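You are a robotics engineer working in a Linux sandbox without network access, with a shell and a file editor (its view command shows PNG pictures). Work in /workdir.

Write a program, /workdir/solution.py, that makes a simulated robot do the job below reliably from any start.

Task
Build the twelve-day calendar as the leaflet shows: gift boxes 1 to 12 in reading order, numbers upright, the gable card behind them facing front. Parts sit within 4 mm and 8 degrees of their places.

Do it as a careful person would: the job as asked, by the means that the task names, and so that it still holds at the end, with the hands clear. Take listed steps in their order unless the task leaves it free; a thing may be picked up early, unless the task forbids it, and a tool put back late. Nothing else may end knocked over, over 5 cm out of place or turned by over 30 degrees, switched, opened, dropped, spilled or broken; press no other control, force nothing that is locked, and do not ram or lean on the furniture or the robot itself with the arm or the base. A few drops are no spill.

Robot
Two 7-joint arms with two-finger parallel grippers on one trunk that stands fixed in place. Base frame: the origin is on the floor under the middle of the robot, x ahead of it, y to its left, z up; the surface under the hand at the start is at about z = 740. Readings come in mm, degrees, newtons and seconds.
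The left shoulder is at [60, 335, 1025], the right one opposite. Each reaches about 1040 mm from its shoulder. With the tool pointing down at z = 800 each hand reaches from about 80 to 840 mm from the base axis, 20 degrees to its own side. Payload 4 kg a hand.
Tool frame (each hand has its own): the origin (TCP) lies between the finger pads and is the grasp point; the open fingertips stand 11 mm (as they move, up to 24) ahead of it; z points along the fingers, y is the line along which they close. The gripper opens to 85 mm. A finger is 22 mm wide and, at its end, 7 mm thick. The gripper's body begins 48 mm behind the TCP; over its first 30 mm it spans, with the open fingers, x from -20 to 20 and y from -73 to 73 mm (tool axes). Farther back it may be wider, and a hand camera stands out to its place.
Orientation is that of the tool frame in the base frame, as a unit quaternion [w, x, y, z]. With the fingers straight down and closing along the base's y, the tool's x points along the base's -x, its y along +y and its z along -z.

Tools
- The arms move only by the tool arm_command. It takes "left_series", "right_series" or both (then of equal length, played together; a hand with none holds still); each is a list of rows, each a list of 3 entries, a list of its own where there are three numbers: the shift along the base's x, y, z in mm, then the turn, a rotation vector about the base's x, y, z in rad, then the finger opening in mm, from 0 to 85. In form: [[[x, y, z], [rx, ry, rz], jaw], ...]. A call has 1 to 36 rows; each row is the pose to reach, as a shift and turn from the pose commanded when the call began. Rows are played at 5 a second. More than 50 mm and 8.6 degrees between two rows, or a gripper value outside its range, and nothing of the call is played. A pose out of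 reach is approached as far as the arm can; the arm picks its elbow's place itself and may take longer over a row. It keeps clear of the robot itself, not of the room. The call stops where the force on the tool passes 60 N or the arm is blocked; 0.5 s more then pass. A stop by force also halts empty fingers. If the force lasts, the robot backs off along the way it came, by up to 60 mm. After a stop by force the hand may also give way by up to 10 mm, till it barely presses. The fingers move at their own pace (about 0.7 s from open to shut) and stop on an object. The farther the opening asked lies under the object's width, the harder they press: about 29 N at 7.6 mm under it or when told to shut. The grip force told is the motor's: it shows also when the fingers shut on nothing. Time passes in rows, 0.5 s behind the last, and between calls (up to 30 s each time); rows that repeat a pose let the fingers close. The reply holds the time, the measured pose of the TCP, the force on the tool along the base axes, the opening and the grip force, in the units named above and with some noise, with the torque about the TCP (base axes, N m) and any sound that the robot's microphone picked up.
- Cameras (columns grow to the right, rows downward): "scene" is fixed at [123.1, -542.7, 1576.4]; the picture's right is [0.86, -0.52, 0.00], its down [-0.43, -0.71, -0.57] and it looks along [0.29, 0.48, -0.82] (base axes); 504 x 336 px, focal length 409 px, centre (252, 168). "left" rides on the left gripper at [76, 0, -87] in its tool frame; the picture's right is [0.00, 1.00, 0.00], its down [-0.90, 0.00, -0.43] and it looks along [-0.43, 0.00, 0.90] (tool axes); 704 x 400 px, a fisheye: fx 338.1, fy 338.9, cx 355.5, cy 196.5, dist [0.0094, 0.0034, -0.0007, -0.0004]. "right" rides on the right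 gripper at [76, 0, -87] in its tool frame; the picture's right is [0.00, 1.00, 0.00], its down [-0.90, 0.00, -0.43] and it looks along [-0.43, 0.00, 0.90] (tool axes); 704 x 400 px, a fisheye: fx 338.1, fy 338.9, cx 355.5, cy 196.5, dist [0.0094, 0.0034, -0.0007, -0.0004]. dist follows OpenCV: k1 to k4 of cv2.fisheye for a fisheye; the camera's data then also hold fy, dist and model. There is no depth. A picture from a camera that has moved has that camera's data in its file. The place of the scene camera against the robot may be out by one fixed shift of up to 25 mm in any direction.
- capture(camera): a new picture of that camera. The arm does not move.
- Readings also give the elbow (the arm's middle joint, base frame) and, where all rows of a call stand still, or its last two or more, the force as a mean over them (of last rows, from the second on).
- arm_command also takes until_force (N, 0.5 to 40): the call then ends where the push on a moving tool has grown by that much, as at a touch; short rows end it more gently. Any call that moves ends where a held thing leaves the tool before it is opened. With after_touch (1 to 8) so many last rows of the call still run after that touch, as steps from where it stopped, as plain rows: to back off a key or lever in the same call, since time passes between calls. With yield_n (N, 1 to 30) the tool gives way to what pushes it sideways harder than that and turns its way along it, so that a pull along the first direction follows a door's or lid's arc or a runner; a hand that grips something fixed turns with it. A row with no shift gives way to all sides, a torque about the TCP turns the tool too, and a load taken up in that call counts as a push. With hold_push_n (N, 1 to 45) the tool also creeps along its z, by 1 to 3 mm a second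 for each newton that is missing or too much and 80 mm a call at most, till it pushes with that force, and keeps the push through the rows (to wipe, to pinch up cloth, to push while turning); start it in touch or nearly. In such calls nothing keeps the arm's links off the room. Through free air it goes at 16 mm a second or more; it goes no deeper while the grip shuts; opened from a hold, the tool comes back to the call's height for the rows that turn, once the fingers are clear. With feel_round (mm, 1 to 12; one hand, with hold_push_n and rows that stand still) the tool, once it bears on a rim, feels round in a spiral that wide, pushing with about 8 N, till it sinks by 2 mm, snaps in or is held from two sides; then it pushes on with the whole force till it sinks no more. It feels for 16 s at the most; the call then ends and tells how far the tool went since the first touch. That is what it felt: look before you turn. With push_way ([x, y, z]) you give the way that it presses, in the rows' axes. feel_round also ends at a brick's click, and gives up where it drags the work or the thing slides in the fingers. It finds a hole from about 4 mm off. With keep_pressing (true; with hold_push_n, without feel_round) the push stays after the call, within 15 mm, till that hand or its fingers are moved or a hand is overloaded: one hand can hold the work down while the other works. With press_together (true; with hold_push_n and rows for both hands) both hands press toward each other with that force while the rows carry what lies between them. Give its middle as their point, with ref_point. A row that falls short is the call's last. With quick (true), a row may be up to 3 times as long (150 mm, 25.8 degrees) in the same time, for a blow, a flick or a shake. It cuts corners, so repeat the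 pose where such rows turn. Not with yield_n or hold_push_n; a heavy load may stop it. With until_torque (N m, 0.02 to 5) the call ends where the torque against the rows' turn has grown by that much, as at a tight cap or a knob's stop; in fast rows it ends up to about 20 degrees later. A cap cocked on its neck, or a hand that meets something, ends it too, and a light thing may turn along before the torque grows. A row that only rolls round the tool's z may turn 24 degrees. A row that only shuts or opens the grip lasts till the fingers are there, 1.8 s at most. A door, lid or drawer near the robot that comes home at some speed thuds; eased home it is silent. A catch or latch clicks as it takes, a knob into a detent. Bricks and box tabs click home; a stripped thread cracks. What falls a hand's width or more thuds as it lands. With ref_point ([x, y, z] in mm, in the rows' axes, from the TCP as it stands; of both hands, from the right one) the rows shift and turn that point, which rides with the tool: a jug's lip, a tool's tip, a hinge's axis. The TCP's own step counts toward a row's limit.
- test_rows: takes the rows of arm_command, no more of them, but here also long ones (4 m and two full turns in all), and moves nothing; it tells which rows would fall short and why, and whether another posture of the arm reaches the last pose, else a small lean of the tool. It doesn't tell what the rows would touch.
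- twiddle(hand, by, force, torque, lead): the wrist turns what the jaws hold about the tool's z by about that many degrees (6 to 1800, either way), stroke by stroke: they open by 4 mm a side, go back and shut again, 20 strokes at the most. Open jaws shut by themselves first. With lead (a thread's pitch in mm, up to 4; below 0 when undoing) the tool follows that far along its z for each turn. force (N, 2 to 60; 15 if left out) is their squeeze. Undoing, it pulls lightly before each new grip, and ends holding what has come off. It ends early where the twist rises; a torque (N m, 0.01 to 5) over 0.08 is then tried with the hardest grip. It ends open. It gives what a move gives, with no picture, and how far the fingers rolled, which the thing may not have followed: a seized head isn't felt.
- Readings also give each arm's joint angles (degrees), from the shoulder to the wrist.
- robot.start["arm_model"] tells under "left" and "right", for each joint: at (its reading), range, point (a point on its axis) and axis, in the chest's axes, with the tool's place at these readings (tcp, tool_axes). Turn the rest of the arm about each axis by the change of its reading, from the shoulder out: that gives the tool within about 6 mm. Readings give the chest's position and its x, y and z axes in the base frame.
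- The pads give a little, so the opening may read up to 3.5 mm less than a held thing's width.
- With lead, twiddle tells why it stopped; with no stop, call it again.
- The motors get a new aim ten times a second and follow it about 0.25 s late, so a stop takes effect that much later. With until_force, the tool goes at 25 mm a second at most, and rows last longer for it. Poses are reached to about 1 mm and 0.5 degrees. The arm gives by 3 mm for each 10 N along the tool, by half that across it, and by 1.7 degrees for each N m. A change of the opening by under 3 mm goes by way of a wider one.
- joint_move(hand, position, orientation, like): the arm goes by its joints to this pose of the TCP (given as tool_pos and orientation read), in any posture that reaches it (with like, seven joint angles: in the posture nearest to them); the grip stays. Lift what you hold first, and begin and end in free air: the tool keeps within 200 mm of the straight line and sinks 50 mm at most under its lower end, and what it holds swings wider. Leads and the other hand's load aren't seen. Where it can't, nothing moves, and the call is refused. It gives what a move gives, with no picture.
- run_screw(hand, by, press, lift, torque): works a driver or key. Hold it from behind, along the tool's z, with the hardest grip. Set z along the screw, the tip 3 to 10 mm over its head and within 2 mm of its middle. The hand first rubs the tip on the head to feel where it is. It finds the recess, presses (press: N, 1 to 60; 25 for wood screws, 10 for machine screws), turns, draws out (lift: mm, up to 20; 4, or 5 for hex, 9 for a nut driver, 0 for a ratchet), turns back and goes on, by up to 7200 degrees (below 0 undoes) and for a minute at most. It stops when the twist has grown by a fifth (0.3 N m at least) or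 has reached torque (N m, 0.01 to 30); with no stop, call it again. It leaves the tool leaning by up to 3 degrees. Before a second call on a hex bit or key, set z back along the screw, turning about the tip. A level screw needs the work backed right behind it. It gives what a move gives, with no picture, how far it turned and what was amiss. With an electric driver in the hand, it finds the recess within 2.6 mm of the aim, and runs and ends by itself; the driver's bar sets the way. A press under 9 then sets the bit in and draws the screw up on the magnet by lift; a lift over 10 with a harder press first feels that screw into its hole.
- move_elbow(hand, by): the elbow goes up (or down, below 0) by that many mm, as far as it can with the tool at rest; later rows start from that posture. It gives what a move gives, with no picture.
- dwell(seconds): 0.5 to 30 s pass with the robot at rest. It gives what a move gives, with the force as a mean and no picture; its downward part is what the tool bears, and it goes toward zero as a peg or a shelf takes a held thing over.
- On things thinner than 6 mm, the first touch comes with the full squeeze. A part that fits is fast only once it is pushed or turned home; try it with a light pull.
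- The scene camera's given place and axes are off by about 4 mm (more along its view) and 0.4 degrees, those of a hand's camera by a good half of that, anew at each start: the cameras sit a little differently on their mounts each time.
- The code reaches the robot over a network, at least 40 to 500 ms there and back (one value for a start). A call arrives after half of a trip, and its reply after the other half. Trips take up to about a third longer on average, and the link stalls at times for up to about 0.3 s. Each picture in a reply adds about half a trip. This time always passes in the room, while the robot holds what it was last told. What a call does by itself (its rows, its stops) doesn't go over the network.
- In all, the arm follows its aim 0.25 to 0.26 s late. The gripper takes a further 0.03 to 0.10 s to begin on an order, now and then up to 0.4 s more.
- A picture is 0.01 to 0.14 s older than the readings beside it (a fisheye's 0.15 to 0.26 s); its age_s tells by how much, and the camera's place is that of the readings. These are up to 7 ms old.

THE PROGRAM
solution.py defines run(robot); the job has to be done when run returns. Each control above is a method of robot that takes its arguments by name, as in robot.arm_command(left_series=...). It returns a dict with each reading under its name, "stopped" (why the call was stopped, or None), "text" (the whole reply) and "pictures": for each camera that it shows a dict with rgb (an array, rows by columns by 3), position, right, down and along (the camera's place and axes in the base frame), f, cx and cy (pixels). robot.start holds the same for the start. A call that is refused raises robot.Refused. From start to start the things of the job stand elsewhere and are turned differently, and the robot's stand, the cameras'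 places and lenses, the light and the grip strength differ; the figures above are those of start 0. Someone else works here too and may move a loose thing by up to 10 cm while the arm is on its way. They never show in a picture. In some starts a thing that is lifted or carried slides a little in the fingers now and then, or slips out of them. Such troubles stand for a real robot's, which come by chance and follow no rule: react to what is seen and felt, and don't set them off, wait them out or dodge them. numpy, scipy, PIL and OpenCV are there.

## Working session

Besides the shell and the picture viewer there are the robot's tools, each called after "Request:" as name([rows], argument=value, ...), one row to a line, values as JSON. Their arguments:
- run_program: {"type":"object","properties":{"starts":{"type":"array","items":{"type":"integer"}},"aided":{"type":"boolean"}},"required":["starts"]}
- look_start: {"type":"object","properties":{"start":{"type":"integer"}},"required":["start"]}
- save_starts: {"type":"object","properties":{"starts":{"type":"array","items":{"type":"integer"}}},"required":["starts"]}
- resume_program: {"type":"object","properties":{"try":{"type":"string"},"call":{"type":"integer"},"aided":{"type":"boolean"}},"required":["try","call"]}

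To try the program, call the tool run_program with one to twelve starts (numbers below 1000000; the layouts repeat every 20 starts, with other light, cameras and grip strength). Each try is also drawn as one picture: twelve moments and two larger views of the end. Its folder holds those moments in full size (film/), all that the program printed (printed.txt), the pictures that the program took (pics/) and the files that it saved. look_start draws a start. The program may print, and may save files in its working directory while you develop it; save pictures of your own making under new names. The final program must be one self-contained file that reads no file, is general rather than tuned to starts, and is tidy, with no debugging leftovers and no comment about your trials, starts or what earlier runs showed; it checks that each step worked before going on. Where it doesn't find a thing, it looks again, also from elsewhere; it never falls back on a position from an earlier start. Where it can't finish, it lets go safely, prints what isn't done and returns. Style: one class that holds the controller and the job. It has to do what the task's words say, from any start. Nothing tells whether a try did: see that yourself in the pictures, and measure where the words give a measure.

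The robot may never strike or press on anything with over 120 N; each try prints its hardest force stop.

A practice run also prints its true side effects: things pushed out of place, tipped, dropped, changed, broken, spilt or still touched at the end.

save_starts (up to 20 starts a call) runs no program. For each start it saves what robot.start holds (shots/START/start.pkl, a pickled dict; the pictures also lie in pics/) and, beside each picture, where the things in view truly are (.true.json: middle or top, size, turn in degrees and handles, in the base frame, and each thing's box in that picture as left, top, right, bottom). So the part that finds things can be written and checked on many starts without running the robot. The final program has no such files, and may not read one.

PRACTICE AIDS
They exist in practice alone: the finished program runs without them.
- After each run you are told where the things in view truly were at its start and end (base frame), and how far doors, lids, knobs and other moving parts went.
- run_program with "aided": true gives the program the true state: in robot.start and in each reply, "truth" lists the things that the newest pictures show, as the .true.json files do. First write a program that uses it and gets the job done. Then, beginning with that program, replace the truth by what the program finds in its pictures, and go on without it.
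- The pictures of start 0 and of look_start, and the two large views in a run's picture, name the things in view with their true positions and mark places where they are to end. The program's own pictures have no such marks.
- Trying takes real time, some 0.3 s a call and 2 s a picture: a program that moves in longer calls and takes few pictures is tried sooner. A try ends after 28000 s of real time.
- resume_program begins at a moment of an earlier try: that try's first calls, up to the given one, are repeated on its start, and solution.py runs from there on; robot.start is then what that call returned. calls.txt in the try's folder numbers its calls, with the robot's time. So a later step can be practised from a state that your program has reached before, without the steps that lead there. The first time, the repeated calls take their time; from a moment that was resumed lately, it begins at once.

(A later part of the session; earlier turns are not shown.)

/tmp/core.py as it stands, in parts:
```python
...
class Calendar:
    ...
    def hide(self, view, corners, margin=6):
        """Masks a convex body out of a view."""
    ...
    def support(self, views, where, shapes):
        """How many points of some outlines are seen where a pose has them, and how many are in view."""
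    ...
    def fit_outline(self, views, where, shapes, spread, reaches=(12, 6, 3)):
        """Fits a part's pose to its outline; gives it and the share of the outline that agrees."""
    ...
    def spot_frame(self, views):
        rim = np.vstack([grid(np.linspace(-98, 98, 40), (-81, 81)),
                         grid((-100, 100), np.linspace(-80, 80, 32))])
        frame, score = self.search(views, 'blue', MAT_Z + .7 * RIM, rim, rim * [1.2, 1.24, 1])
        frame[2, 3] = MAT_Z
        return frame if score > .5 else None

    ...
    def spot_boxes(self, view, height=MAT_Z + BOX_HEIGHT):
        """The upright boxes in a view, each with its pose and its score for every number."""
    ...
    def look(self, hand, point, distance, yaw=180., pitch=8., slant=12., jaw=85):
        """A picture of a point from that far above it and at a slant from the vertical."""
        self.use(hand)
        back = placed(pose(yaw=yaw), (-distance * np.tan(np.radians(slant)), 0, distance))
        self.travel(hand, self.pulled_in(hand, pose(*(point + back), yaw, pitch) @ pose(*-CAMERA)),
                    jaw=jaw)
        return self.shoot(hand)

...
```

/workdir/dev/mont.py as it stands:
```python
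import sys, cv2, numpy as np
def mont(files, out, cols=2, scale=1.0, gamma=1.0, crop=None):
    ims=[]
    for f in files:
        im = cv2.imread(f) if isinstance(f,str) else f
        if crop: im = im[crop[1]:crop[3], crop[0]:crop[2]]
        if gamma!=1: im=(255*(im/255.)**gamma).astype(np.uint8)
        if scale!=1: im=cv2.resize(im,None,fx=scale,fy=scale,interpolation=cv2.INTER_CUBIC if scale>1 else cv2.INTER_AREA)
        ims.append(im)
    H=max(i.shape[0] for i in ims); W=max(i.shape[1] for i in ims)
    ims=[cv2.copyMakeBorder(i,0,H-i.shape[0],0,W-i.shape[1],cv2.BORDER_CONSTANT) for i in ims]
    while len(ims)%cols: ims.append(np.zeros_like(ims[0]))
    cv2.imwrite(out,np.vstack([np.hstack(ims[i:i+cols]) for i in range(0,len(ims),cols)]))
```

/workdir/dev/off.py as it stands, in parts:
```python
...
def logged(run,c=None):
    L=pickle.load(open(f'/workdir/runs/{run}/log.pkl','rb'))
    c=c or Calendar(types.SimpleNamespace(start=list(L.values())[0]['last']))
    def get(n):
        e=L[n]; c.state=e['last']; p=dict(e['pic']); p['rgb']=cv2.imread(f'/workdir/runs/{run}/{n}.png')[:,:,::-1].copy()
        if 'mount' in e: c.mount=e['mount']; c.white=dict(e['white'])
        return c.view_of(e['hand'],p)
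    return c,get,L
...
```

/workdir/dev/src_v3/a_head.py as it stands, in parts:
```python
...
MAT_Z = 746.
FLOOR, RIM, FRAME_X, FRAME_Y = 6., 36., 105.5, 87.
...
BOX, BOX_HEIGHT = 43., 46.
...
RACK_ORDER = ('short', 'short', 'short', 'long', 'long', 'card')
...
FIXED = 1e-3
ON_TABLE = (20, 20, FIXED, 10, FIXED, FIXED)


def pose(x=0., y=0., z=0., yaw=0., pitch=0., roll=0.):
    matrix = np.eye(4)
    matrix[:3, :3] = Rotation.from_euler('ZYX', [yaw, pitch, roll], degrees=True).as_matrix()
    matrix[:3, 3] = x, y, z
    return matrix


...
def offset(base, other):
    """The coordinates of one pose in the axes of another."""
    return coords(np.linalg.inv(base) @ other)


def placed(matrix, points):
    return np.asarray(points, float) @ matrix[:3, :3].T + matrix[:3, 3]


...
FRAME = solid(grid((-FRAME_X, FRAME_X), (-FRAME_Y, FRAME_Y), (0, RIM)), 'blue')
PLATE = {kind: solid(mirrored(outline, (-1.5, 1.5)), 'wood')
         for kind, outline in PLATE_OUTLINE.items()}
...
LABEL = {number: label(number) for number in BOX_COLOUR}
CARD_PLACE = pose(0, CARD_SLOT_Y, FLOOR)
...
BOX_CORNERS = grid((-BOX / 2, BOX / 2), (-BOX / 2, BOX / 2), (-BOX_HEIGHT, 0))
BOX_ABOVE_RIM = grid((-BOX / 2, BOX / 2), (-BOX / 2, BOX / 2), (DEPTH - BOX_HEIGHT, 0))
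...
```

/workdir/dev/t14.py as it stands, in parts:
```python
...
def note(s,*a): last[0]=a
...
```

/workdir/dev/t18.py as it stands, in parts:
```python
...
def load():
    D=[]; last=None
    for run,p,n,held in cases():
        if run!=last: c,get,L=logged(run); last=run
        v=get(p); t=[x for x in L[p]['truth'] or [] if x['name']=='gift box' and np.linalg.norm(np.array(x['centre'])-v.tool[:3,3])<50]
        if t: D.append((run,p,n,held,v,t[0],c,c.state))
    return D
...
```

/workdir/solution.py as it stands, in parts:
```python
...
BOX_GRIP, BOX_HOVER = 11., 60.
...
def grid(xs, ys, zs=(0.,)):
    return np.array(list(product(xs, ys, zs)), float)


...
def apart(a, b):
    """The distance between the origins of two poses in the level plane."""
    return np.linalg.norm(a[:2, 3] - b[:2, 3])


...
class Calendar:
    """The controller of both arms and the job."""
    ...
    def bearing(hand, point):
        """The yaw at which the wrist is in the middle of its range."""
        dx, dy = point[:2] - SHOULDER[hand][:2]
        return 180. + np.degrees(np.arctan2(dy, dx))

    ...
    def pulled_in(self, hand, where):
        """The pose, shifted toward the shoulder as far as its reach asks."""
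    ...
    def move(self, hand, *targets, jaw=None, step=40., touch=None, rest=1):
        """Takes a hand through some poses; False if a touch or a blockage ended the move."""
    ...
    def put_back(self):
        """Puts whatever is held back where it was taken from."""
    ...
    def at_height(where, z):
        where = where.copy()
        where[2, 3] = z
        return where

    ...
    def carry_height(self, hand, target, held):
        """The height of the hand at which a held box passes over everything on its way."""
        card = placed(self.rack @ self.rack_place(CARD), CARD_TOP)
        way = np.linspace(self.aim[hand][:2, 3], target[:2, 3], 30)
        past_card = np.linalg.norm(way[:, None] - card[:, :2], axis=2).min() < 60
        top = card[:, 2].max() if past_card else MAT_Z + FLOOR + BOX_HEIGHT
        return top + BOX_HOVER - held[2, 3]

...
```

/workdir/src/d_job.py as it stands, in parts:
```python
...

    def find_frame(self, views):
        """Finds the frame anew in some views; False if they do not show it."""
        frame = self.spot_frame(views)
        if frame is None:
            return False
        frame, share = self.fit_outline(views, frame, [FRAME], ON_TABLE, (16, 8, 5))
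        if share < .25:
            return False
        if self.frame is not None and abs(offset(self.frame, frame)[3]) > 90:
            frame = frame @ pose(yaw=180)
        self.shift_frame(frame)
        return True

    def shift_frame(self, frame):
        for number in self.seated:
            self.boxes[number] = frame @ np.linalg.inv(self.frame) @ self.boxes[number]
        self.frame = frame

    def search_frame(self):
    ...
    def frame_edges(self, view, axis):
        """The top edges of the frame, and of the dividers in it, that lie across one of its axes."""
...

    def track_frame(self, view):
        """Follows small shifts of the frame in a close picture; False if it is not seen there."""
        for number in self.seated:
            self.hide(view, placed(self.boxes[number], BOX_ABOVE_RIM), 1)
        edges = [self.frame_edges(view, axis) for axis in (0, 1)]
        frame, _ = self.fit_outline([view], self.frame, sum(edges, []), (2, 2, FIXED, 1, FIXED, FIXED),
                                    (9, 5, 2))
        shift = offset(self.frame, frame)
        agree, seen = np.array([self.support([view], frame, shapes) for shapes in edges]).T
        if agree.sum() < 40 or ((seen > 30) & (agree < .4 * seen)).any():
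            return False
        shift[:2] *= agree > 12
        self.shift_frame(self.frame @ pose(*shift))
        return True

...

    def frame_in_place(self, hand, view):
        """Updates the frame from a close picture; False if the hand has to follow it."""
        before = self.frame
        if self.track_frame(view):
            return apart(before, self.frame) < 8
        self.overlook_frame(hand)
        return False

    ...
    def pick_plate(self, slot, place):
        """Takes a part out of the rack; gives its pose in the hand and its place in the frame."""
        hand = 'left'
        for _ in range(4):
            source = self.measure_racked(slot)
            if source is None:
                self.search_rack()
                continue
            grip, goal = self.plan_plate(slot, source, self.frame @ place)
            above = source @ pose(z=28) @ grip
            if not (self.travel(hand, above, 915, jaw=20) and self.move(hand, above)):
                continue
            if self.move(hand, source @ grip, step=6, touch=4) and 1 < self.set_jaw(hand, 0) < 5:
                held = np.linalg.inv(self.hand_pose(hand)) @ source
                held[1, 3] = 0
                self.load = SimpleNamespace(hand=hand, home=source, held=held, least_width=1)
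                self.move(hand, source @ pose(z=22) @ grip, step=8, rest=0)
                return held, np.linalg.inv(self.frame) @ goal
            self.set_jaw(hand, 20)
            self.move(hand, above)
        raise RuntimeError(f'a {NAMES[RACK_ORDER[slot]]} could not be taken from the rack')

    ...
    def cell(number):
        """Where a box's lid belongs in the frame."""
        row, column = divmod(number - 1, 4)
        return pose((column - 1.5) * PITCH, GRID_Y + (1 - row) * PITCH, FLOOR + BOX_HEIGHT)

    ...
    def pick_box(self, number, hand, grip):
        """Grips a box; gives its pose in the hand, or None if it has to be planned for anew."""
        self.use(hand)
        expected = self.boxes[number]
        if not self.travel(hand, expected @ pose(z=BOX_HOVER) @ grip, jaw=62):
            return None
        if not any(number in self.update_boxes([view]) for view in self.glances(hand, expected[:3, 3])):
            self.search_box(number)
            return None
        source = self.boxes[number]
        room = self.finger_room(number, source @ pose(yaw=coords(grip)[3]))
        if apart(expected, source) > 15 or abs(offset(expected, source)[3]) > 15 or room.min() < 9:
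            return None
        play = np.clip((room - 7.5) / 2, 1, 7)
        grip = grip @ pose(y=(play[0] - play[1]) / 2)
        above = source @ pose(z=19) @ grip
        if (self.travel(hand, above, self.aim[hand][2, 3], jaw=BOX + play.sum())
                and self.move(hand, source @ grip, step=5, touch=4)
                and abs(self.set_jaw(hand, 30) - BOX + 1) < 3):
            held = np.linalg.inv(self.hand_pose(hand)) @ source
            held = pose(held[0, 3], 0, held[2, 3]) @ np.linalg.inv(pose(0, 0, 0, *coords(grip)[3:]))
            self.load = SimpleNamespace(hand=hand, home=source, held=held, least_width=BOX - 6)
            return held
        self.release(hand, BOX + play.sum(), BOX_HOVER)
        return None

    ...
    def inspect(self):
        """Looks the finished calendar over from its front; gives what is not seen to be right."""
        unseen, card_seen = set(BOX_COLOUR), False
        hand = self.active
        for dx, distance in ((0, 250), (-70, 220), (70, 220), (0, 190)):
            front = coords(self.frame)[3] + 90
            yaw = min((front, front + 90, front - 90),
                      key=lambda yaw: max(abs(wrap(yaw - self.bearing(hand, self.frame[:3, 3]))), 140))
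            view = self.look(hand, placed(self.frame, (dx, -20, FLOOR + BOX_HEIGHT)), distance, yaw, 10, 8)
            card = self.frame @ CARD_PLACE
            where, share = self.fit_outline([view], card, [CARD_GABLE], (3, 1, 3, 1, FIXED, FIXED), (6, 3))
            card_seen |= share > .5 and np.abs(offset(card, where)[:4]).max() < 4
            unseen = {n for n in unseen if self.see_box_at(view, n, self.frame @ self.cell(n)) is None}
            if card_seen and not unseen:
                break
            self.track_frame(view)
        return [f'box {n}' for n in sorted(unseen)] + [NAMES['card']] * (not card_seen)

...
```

View /workdir/view/m.png

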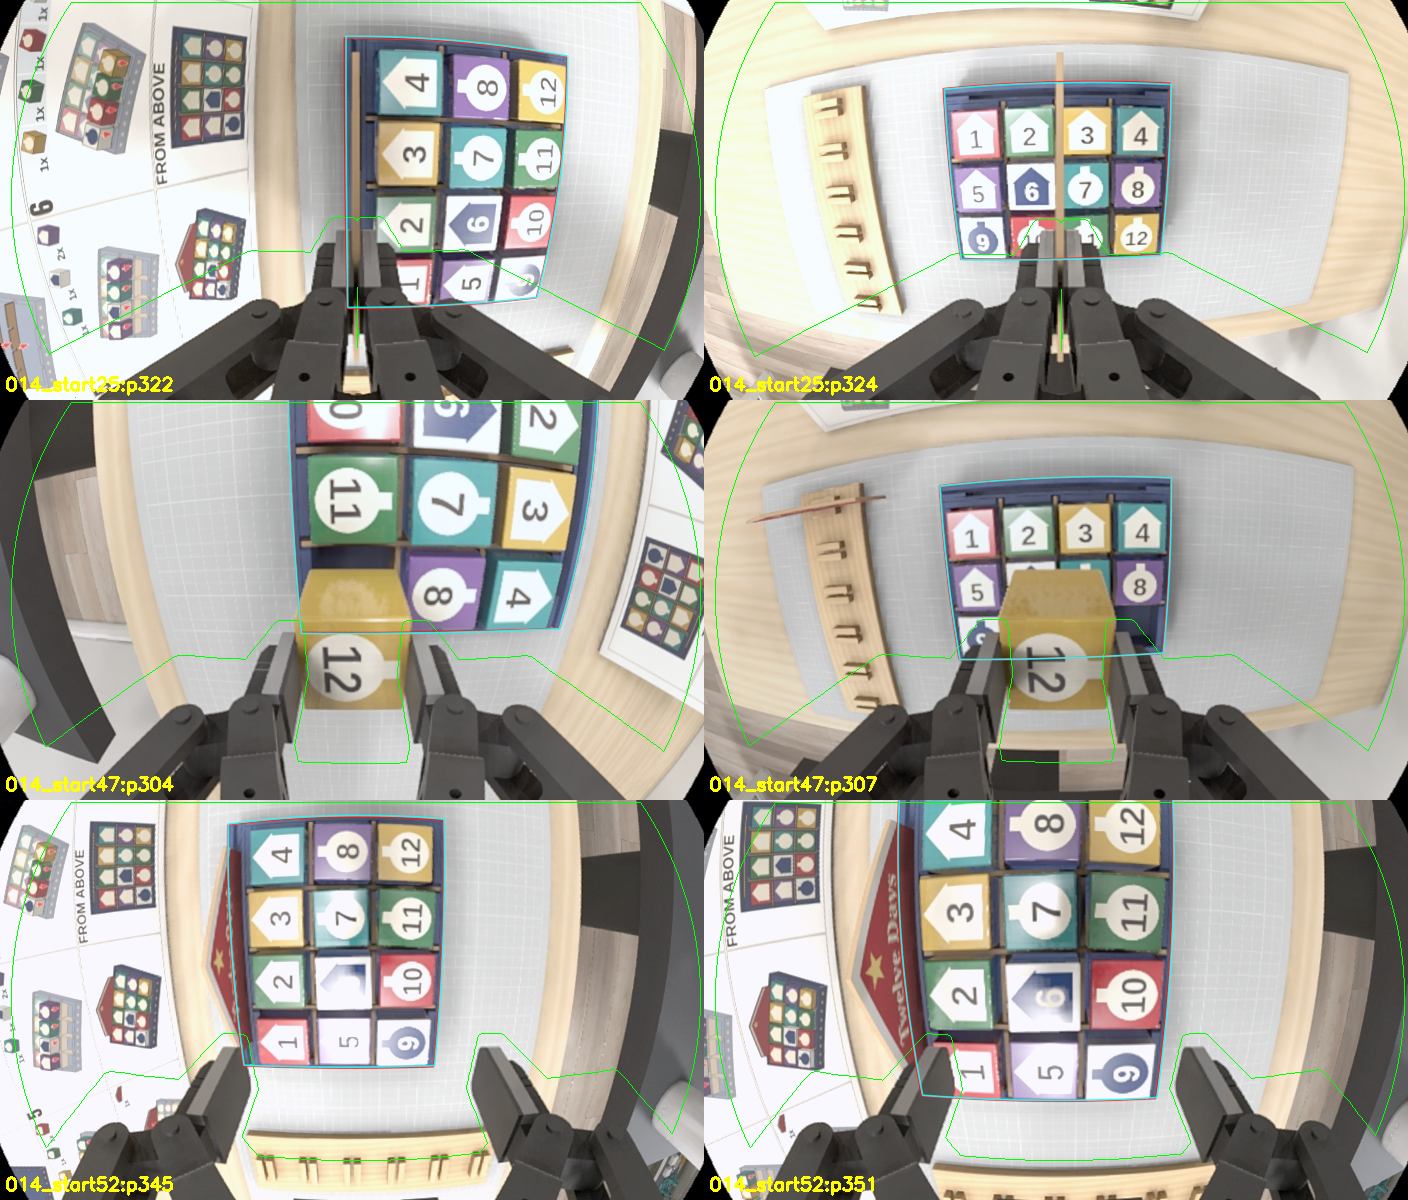

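```bash
cd /workdir && python3 - <<'E'
p='src/d_job.py'; s=open(p).read()
old=s[s.index('    def find_frame'):s.index('    def shift_frame')]
new='''    def find_frame(self, views):
        """Finds the frame anew in some views, by its rim or the boxes in it; False if they hide it."""
        guesses = [self.spot_frame(views)]
        for box in self.spot_boxes(views[0], MAT_Z + FLOOR + BOX_HEIGHT) if self.seated else ():
            number = max(box.scores, key=box.scores.get)
            if number in self.seated:
                guesses.append(box.where @ np.linalg.inv(self.cell(number)))
        frame, share = max((self.fit_outline(views, guess, [FRAME], ON_TABLE, (16, 8, 5))
                            for guess in guesses if guess is not None),
                           key=lambda fit: fit[1], default=(None, 0))
        if share < .25:
            return False
        if self.frame is not None and abs(offset(self.frame, frame)[3]) > 90:
            frame = frame @ pose(yaw=180)
        self.shift_frame(frame)
        return True

'''
s=s.replace(old,new)
old=s[s.index('    def track_frame'):s.index('    def frame_in_place')]
new='''    def track_labels(self, view):
        """Follows small shifts of the frame by the boxes in it; False if too few of them are seen."""
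        labels = [SimpleNamespace(edges=placed(np.linalg.inv(self.frame) @ self.boxes[n], LABEL[n].edges),
                                  material=LABEL[n].material) for n in self.seated]
        if len(labels) < 3:
            return False
        frame, share = self.fit_outline([view], self.frame, labels, NEARLY_STILL, (9, 5, 3))
        seen = share > .4 and self.support([view], frame, labels)[0] > 60
        if seen:
            self.shift_frame(frame)
        return seen

    def track_frame(self, view):
        """Follows small shifts of the frame in a close picture; False if it is not seen there."""
        by_labels = self.track_labels(view)
        for number in self.seated:
            self.hide(view, placed(self.boxes[number], BOX_ABOVE_RIM), 1)
        edges = [self.frame_edges(view, axis) for axis in (0, 1)]
        frame, _ = self.fit_outline([view], self.frame, sum(edges, []), NEARLY_STILL,
                                    (4, 2) if by_labels else (9, 5, 2))
        shift = offset(self.frame, frame)
        agree, seen = np.array([self.support([view], frame, shapes) for shapes in edges]).T
        if agree.sum() < 40 or ((seen > 30) & (agree < .4 * seen)).any():
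            return by_labels
        shift[:2] *= agree > 12
        self.shift_frame(self.frame @ pose(*shift))
        return True

    def overlook_frame(self, hand):
        """Finds the frame anew from higher up, with whatever is in the hand."""
        for dx, dy in ((0, 0), (0, 120), (0, -120), (-120, 0)):
            view = self.look(hand, self.frame[:3, 3] + [dx, dy, 0], 340, jaw=None)
            if self.load:
                self.hide(view, placed(view.tool @ self.load.held, self.load.corners))
            if self.find_frame([view]):
                self.track_frame(view)
                return
        raise RuntimeError('the frame is not to be found')

'''
s=s.replace(old,new)
s=s.replace("self.load = SimpleNamespace(hand=hand, home=source, held=held, least_width=1)",
"self.load = SimpleNamespace(hand=hand, home=source, held=held, least_width=1,\n                                            corners=PLATE[RACK_ORDER[slot]].corners)")
s=s.replace("self.load = SimpleNamespace(hand=hand, home=source, held=held, least_width=BOX - 6)",
"self.load = SimpleNamespace(hand=hand, home=source, held=held, least_width=BOX - 6,\n                                        corners=BOX_CORNERS)")
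s=s.replace("for dx, distance in ((0, 250), (-70, 220), (70, 220), (0, 190)):","for dx, dy, distance in ((0, -20, 250), (-110, -70, 220), (110, -70, 220), (0, -120, 190), (60, 50, 220)):")
s=s.replace("placed(self.frame, (dx, -20, FLOOR + BOX_HEIGHT))","placed(self.frame, (dx, dy, FLOOR + BOX_HEIGHT))")
open(p,'w').write(s)
p='src/a_head.py'; s=open(p).read()
s=s.replace("ON_TABLE = (20, 20, FIXED, 10, FIXED, FIXED)\n","ON_TABLE = (20, 20, FIXED, 10, FIXED, FIXED)\nNEARLY_STILL = (2, 2, FIXED, 1, FIXED, FIXED)\n")
open(p,'w').write(s)
E
cat > dev/t20.py <<'E'
# frame tracking at hover pictures, with logged state
from off import *
import re,os
from multiprocessing import Pool
def one(run):
    c,get,L=logged(run); out=[]; rng=np.random.default_rng(0)
    txt=open(f'/workdir/runs/{run}/out.txt').read()
    for m in re.finditer(r'#(\d+) \d+s +T held',txt):
        n='p%03d'%int(m[1]); e=L[n]; T=e['truth']
        if len(e['seated'])<3 or e['last'][e['hand']+'_tool_pos'][2]>930: continue
        fr=[t for t in T if 'frame' in t['name']]
        if not fr: continue
        F=pose(*fr[0]['centre'][:2],MAT_Z,fr[0]['yaw']); row=[]
        for mode in ('edges','labels','both','both+shift'):
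            v=get(n)
            for k in ('frame','rack','boxes','walls','seated'): setattr(c,k,copy.deepcopy(e[k]))
            if e['last'][v.hand+'_grip_width']>30: c.hide(v,placed(v.tool@pose(z=-10.8),BOX_CORNERS))
            else: c.hide(v,placed(c.frame@CARD_PLACE@pose(z=60),PLATE['card'].corners))
            if mode=='edges': c.track_labels=lambda v:False
            if mode=='both+shift': c.shift_frame(c.frame@pose(*rng.uniform(-3,3,2),0,rng.uniform(-.5,.5)))
            ok=c.track_labels(v) if mode=='labels' else c.track_frame(v)
            if mode=='edges': del c.track_labels
            row.append(np.r_[offset(F,c.frame)[[0,1,3]],ok])
        row=np.array(row); out.append(row)
        if not row[:,3].all() or np.abs(row[:,:2]).max()>1.7 or np.ptp(row[:,:2],axis=0).max()>1.3: print(run,n,len(e['seated']),*row,flush=True)
    return out
if __name__=='__main__':
    R=np.array(sum(Pool(2).map(one,[os.path.basename(r) for r in sys.argv[1:]]),[]))
    print(len(R)); print(R.mean(0)); print(R.std(0))
E
cd dev && time OMP_NUM_THREADS=1 python3 t20.py ../runs/014_*
```

```text
014_start24 p310 11 [ 0.01 -0.5   0.26  0.  ] [-0.74  0.69  0.37  1.  ] [-0.74  0.9   0.25  1.  ] [-0.74  0.9   0.25  1.  ]
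014_start24 p334 12 [0.12 0.35 0.28 0.  ] [-0.16 -1.44  0.29  1.  ] [-0.49  0.78  0.57  1.  ] [-0.49  0.78  0.57  1.  ]
014_start27 p329 12 [-0.61 -1.15 -0.07  0.  ] [-0.1  -1.04 -0.21  1.  ] [-0.1  -1.04 -0.21  1.  ] [-0.1  -1.04 -0.21  1.  ]
014_start30 p176 3 [ 0.32 -0.97  0.04  1.  ] [ 0.26 -0.31  0.04  0.  ] [ 0.32 -0.97  0.04  1.  ] [ 0.32 -0.99  0.06  1.  ]
014_start29 p173 3 [-0.47 -0.19 -0.21  1.  ] [-0.59 -0.14 -0.09  0.  ] [-0.47 -0.19 -0.21  1.  ] [-0.46 -0.16 -0.22  1.  ]
014_start38 p205 5 [-0.48 -0.85 -0.46  1.  ] [ 0.2   0.51 -0.3   1.  ] [-0.48 -0.83 -0.45  1.  ] [-0.48 -0.83 -0.45  1.  ]
014_start38 p310 11 [-0.97  1.08 -0.4   1.  ] [-0.81  1.1  -0.29  1.  ] [-1.8   1.1  -0.43  1.  ] [-1.8   1.1  -0.43  1.  ]
014_start38 p329 12 [0.54 2.34 0.32 1.  ] [ 0.96  0.08 -0.03  1.  ] [0.71 2.26 0.24 1.  ] [0.71 2.26 0.24 1.  ]
014_start47 p304 11 [-0.69  0.2  -0.13  0.  ] [-0.61  0.29 -0.26  1.  ] [-0.61  0.45 -0.13  1.  ] [-0.61  0.45 -0.13  1.  ]
110
[[-0.17  0.22 -0.03  0.96]
 [-0.18  0.21 -0.05  0.98]
 [-0.19  0.25 -0.03  1.  ]
 [-0.19  0.25 -0.03  1.  ]]
[[0.56 0.67 0.29 0.19]
 [0.52 0.66 0.31 0.13]
 [0.56 0.65 0.28 0.  ]
 [0.56 0.65 0.29 0.  ]]
real	0m18.869s
user	0m32.719s
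sys	0m1.047s
```

```bash
cd /workdir && python3 - <<'E'
p='src/d_job.py'; s=open(p).read()
s=s.replace("        self.shift_frame(self.frame @ pose(*shift))\n","        self.shift_frame(self.frame @ pose(*(shift / 3 if by_labels else shift)))\n")
open(p,'w').write(s)
E
cd dev && OMP_NUM_THREADS=1 python3 t20.py ../runs/014_* ../runs/013_* | tail -16
python3 - <<'E'
from off import *
for run,ps in (('014_start25',('p324','p326','p328','p330')),('014_start47',('p307','p309','p311','p313')),('014_start24',('p313',))):
    c,get,L=logged(run)
    for p in ps:
        e=L[p]; v=get(p)
        for k in ('frame','rack','boxes','walls','seated'): setattr(c,k,copy.deepcopy(e[k]))
        F=c.frame; c.shift_frame(F@pose(60,-40,0,20))
        if e['last'][v.hand+'_grip_width']>30: c.hide(v,placed(v.tool@pose(z=-10.8),BOX_CORNERS))
        t=time.time(); ok=c.find_frame([v]); a=offset(F,c.frame); ok2=c.track_frame(v); print(run,p,ok,a,ok2,offset(F,c.frame),time.time()-t)
e=L['p313']; print(e['truth'][0],e['truth'][-1])
E
```

```text
013_start0 p320 12 [0.41 0.51 0.42 0.  ] [-0.02 -0.94  0.37  1.  ] [ 0.18 -0.66  0.32  1.  ] [ 0.18 -0.66  0.32  1.  ]
013_start1 p191 3 [0.36 0.14 0.29 1.  ] [-0.08 -0.08  0.17  0.  ] [0.36 0.14 0.29 1.  ] [0.58 0.5  0.01 1.  ]
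013_start15 p177 3 [-1.08  0.45 -0.57  1.  ] [-1.34  0.33 -0.57  0.  ] [-1.08  0.45 -0.57  1.  ] [-1.08  0.45 -0.57  1.  ]
013_start15 p193 4 [-1.22 -0.4  -0.44  1.  ] [-0.94  0.24 -0.32  0.  ] [-1.22 -0.4  -0.44  1.  ] [-1.22 -0.4  -0.44  1.  ]
013_start16 p181 3 [ 0.24 -0.15  0.17  1.  ] [-0.39  0.07  0.13  0.  ] [ 0.24 -0.15  0.17  1.  ] [ 0.24 -0.15  0.17  1.  ]
013_start16 p320 11 [-0.66 -0.3   0.13  0.  ] [-0.68  0.2   0.07  1.  ] [-0.68  0.2   0.07  1.  ] [-0.68  0.2   0.07  1.  ]
013_start3 p212 4 [ 0.39 -0.67 -0.14  1.  ] [ 0.51 -0.27 -0.06  0.  ] [ 0.39 -0.67 -0.14  1.  ] [ 0.66 -0.66 -0.14  1.  ]
220
[[0.03 0.06 0.04 0.97]
 [0.02 0.05 0.02 0.97]
 [0.03 0.06 0.02 1.  ]
 [0.03 0.06 0.02 1.  ]]
[[0.59 0.59 0.37 0.16]
 [0.6  0.61 0.36 0.18]
 [0.58 0.57 0.36 0.  ]
 [0.58 0.57 0.36 0.  ]]
014_start25 p324 True [ 0.01 -0.24  0.   -0.01  0.    0.  ] True [-0.1  -0.44  0.   -0.03  0.    0.  ] 1.1835904121398926
014_start25 p326 True [ 0.36 -0.02  0.   -0.04  0.    0.  ] True [ 0.25 -0.27  0.   -0.08  0.    0.  ] 1.1661303043365479
014_start25 p328 True [-0.56  0.38  0.    0.04  0.    0.  ] True [-0.32  0.12  0.    0.03  0.    0.  ] 1.079007863998413
014_start25 p330 True [-0.03 -0.2   0.   -0.03  0.    0.  ] True [-0.16 -0.3   0.   -0.05  0.    0.  ] 1.1327109336853027
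014_start47 p307 True [ 0.44 -0.41  0.    0.07  0.    0.  ] True [ 0.51 -0.9   0.    0.07  0.    0.  ] 1.0791466236114502
014_start47 p309 True [ 0.68 -0.51  0.   -0.02  0.    0.  ] True [ 1.12 -1.01  0.   -0.05  0.    0.  ] 1.0953466892242432
014_start47 p311 True [ 0.45 -0.34  0.    0.05  0.    0.  ] True [ 0.07 -0.66  0.   -0.12  0.    0.  ] 1.0371425151824951
014_start47 p313 True [-0.62 -0.34  0.    0.04  0.    0.  ] True [-0.65 -0.46  0.   -0.04  0.    0.  ] 1.0509798526763916
014_start24 p313 True [ 0.12  0.41  0.   -0.05  0.    0.  ] True [ 0.13  0.18  0.   -0.03  0.    0.  ] 1.052734613418579
{'name': 'calendar frame', 'centre': [535.0, 8.0, 764.0], 'size': [211.0, 174.0, 36.0], 'yaw': 164.0, 'tilt': 0, 'foot_top_z': [746.0, 782.0]} {'name': 'gift box', 'centre': [621.0, 40.0, 775.0], 'size': [43.0, 43.0, 46.0], 'yaw': 164.0, 'tilt': 0, 'foot_top_z': [752.0, 798.0]}
```

```bash
cd /workdir && cat > dev/drop.py <<'E'

# ---------------------------------------------------------------- DEV: forced drops
_dropped = set(); _rng = None
def _force_drop(self, number, hand, held):
    global _rng
    if _rng is None: _rng = np.random.default_rng(int(abs(self.frame[:2, 3]).sum() * 1000) % 2 ** 31)
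    target = self.frame @ self.cell(number) @ pose(z=BOX_HOVER) @ np.linalg.inv(held)
    z = self.carry_height(hand, target, held)
    self.move(hand, self.pulled_in(hand, self.at_height(self.aim[hand], z)), rest=0)
    robot = self.robot; outer = self
    class R:
        def arm_command(s, **k):
            rows = k[hand + '_series']; n = len(rows)
            at = int(_rng.integers(0, max(n - 1, 1)))
            rows = (rows + [rows[-1]] * 4)[:at + 5]
            rows = [[r[0], r[1], 55. if at <= i else r[2]] for i, r in enumerate(rows)]
            outer.note('FORCED DROP', number, 'row', at, 'of', n)
            rep = robot.arm_command(**{hand + '_series': rows}); rep['stopped'] = 'forced'
            return rep
    self.robot = R()
    self.move(hand, self.pulled_in(hand, self.at_height(target, z)))
    self.robot = robot; self.load = None
    self.move(hand, self.pulled_in(hand, pose(z=15) @ self.aim[hand]))
_aim_box = Calendar.aim_box
def _aim_box_dropping(self, number, hand, held, spot):
    if spot is None and number not in _dropped and number in _DROP:
        _dropped.add(number); _force_drop(self, number, hand, held); _G.fresh = number
        return None
    return _aim_box(self, number, hand, held, spot)
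Calendar.aim_box = _aim_box_dropping
E
cat > dev/collect.py <<'E'
_DROP = range(1, 10)
class _Skip(Exception): pass
_junk = []
_search_box = Calendar.search_box
def _collect(self, number):
    if getattr(_G, 'fresh', None) != number: return _search_box(self, number)
    _G.fresh = None
    near = self.boxes[number][:3, 3]; names = []
    others = [w[:2, 3] for n, w in self.boxes.items() if n != number] + [w[:2, 3] for w in _junk]
    sweep = self.sweep(near); next(sweep); names.append(_G.calls)
    boxes = [t for t in _G.truth if t['name'] == 'gift box']
    t = boxes[number - 1] if len(boxes) >= 9 else max(boxes, key=lambda t: min(np.linalg.norm(np.array(t['centre'][:2]) - o) for o in others))
    F = placed(np.linalg.inv(self.frame), t['centre'])
    self.note('LANDED', number, t['centre'], 'tilt', t['tilt'], 'yaw', t['yaw'], 'in frame', F, len(boxes))
    if t['tilt'] < 3 and abs(t['centre'][2] - 769) < 2: return _search_box(self, number)
    for _ in range(3): next(sweep); names.append(_G.calls)
    p = np.array(t['centre']) + _rng.uniform(-6, 6, 3); hand = 'left' if p[1] > 0 else 'right'
    for turn in (-135, -45, 45, 135):
        self.look(hand, p, 205, self.bearing(hand, p) + turn, -8, 36); names.append(_G.calls)
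    self.note('CASE', number, names, t)
    _junk.append(pose(*t['centre'][:2], t['foot_top_z'][1], t['yaw'])); del self.boxes[number]
    raise _Skip
Calendar.search_box = _collect
_obstacles = Calendar.obstacles
Calendar.obstacles = lambda s, n: np.vstack([_obstacles(s, n), *(placed(w, grid(np.linspace(-22, 22, 12), np.linspace(-22, 22, 12))) for w in _junk)])
_set_box = Calendar.set_box
def _set_box_skipping(self, number):
    if number > 9: raise RuntimeError('enough')
    goal = self.frame @ self.cell(number)
    if any(apart(w, goal) < 55 and w[2, 3] > 800 or number in self.boxes and apart(w, self.boxes[number]) < 50 for w in _junk): return
    try: _set_box(self, number)
    except _Skip: pass
    except RuntimeError as e: self.note('Error', e); self.put_back()
Calendar.set_box = _set_box_skipping
E
cat src/*.py dev/harness.py dev/drop.py dev/collect.py > solution.py; python3 -m py_compile solution.py
```

```text
(no output)
```

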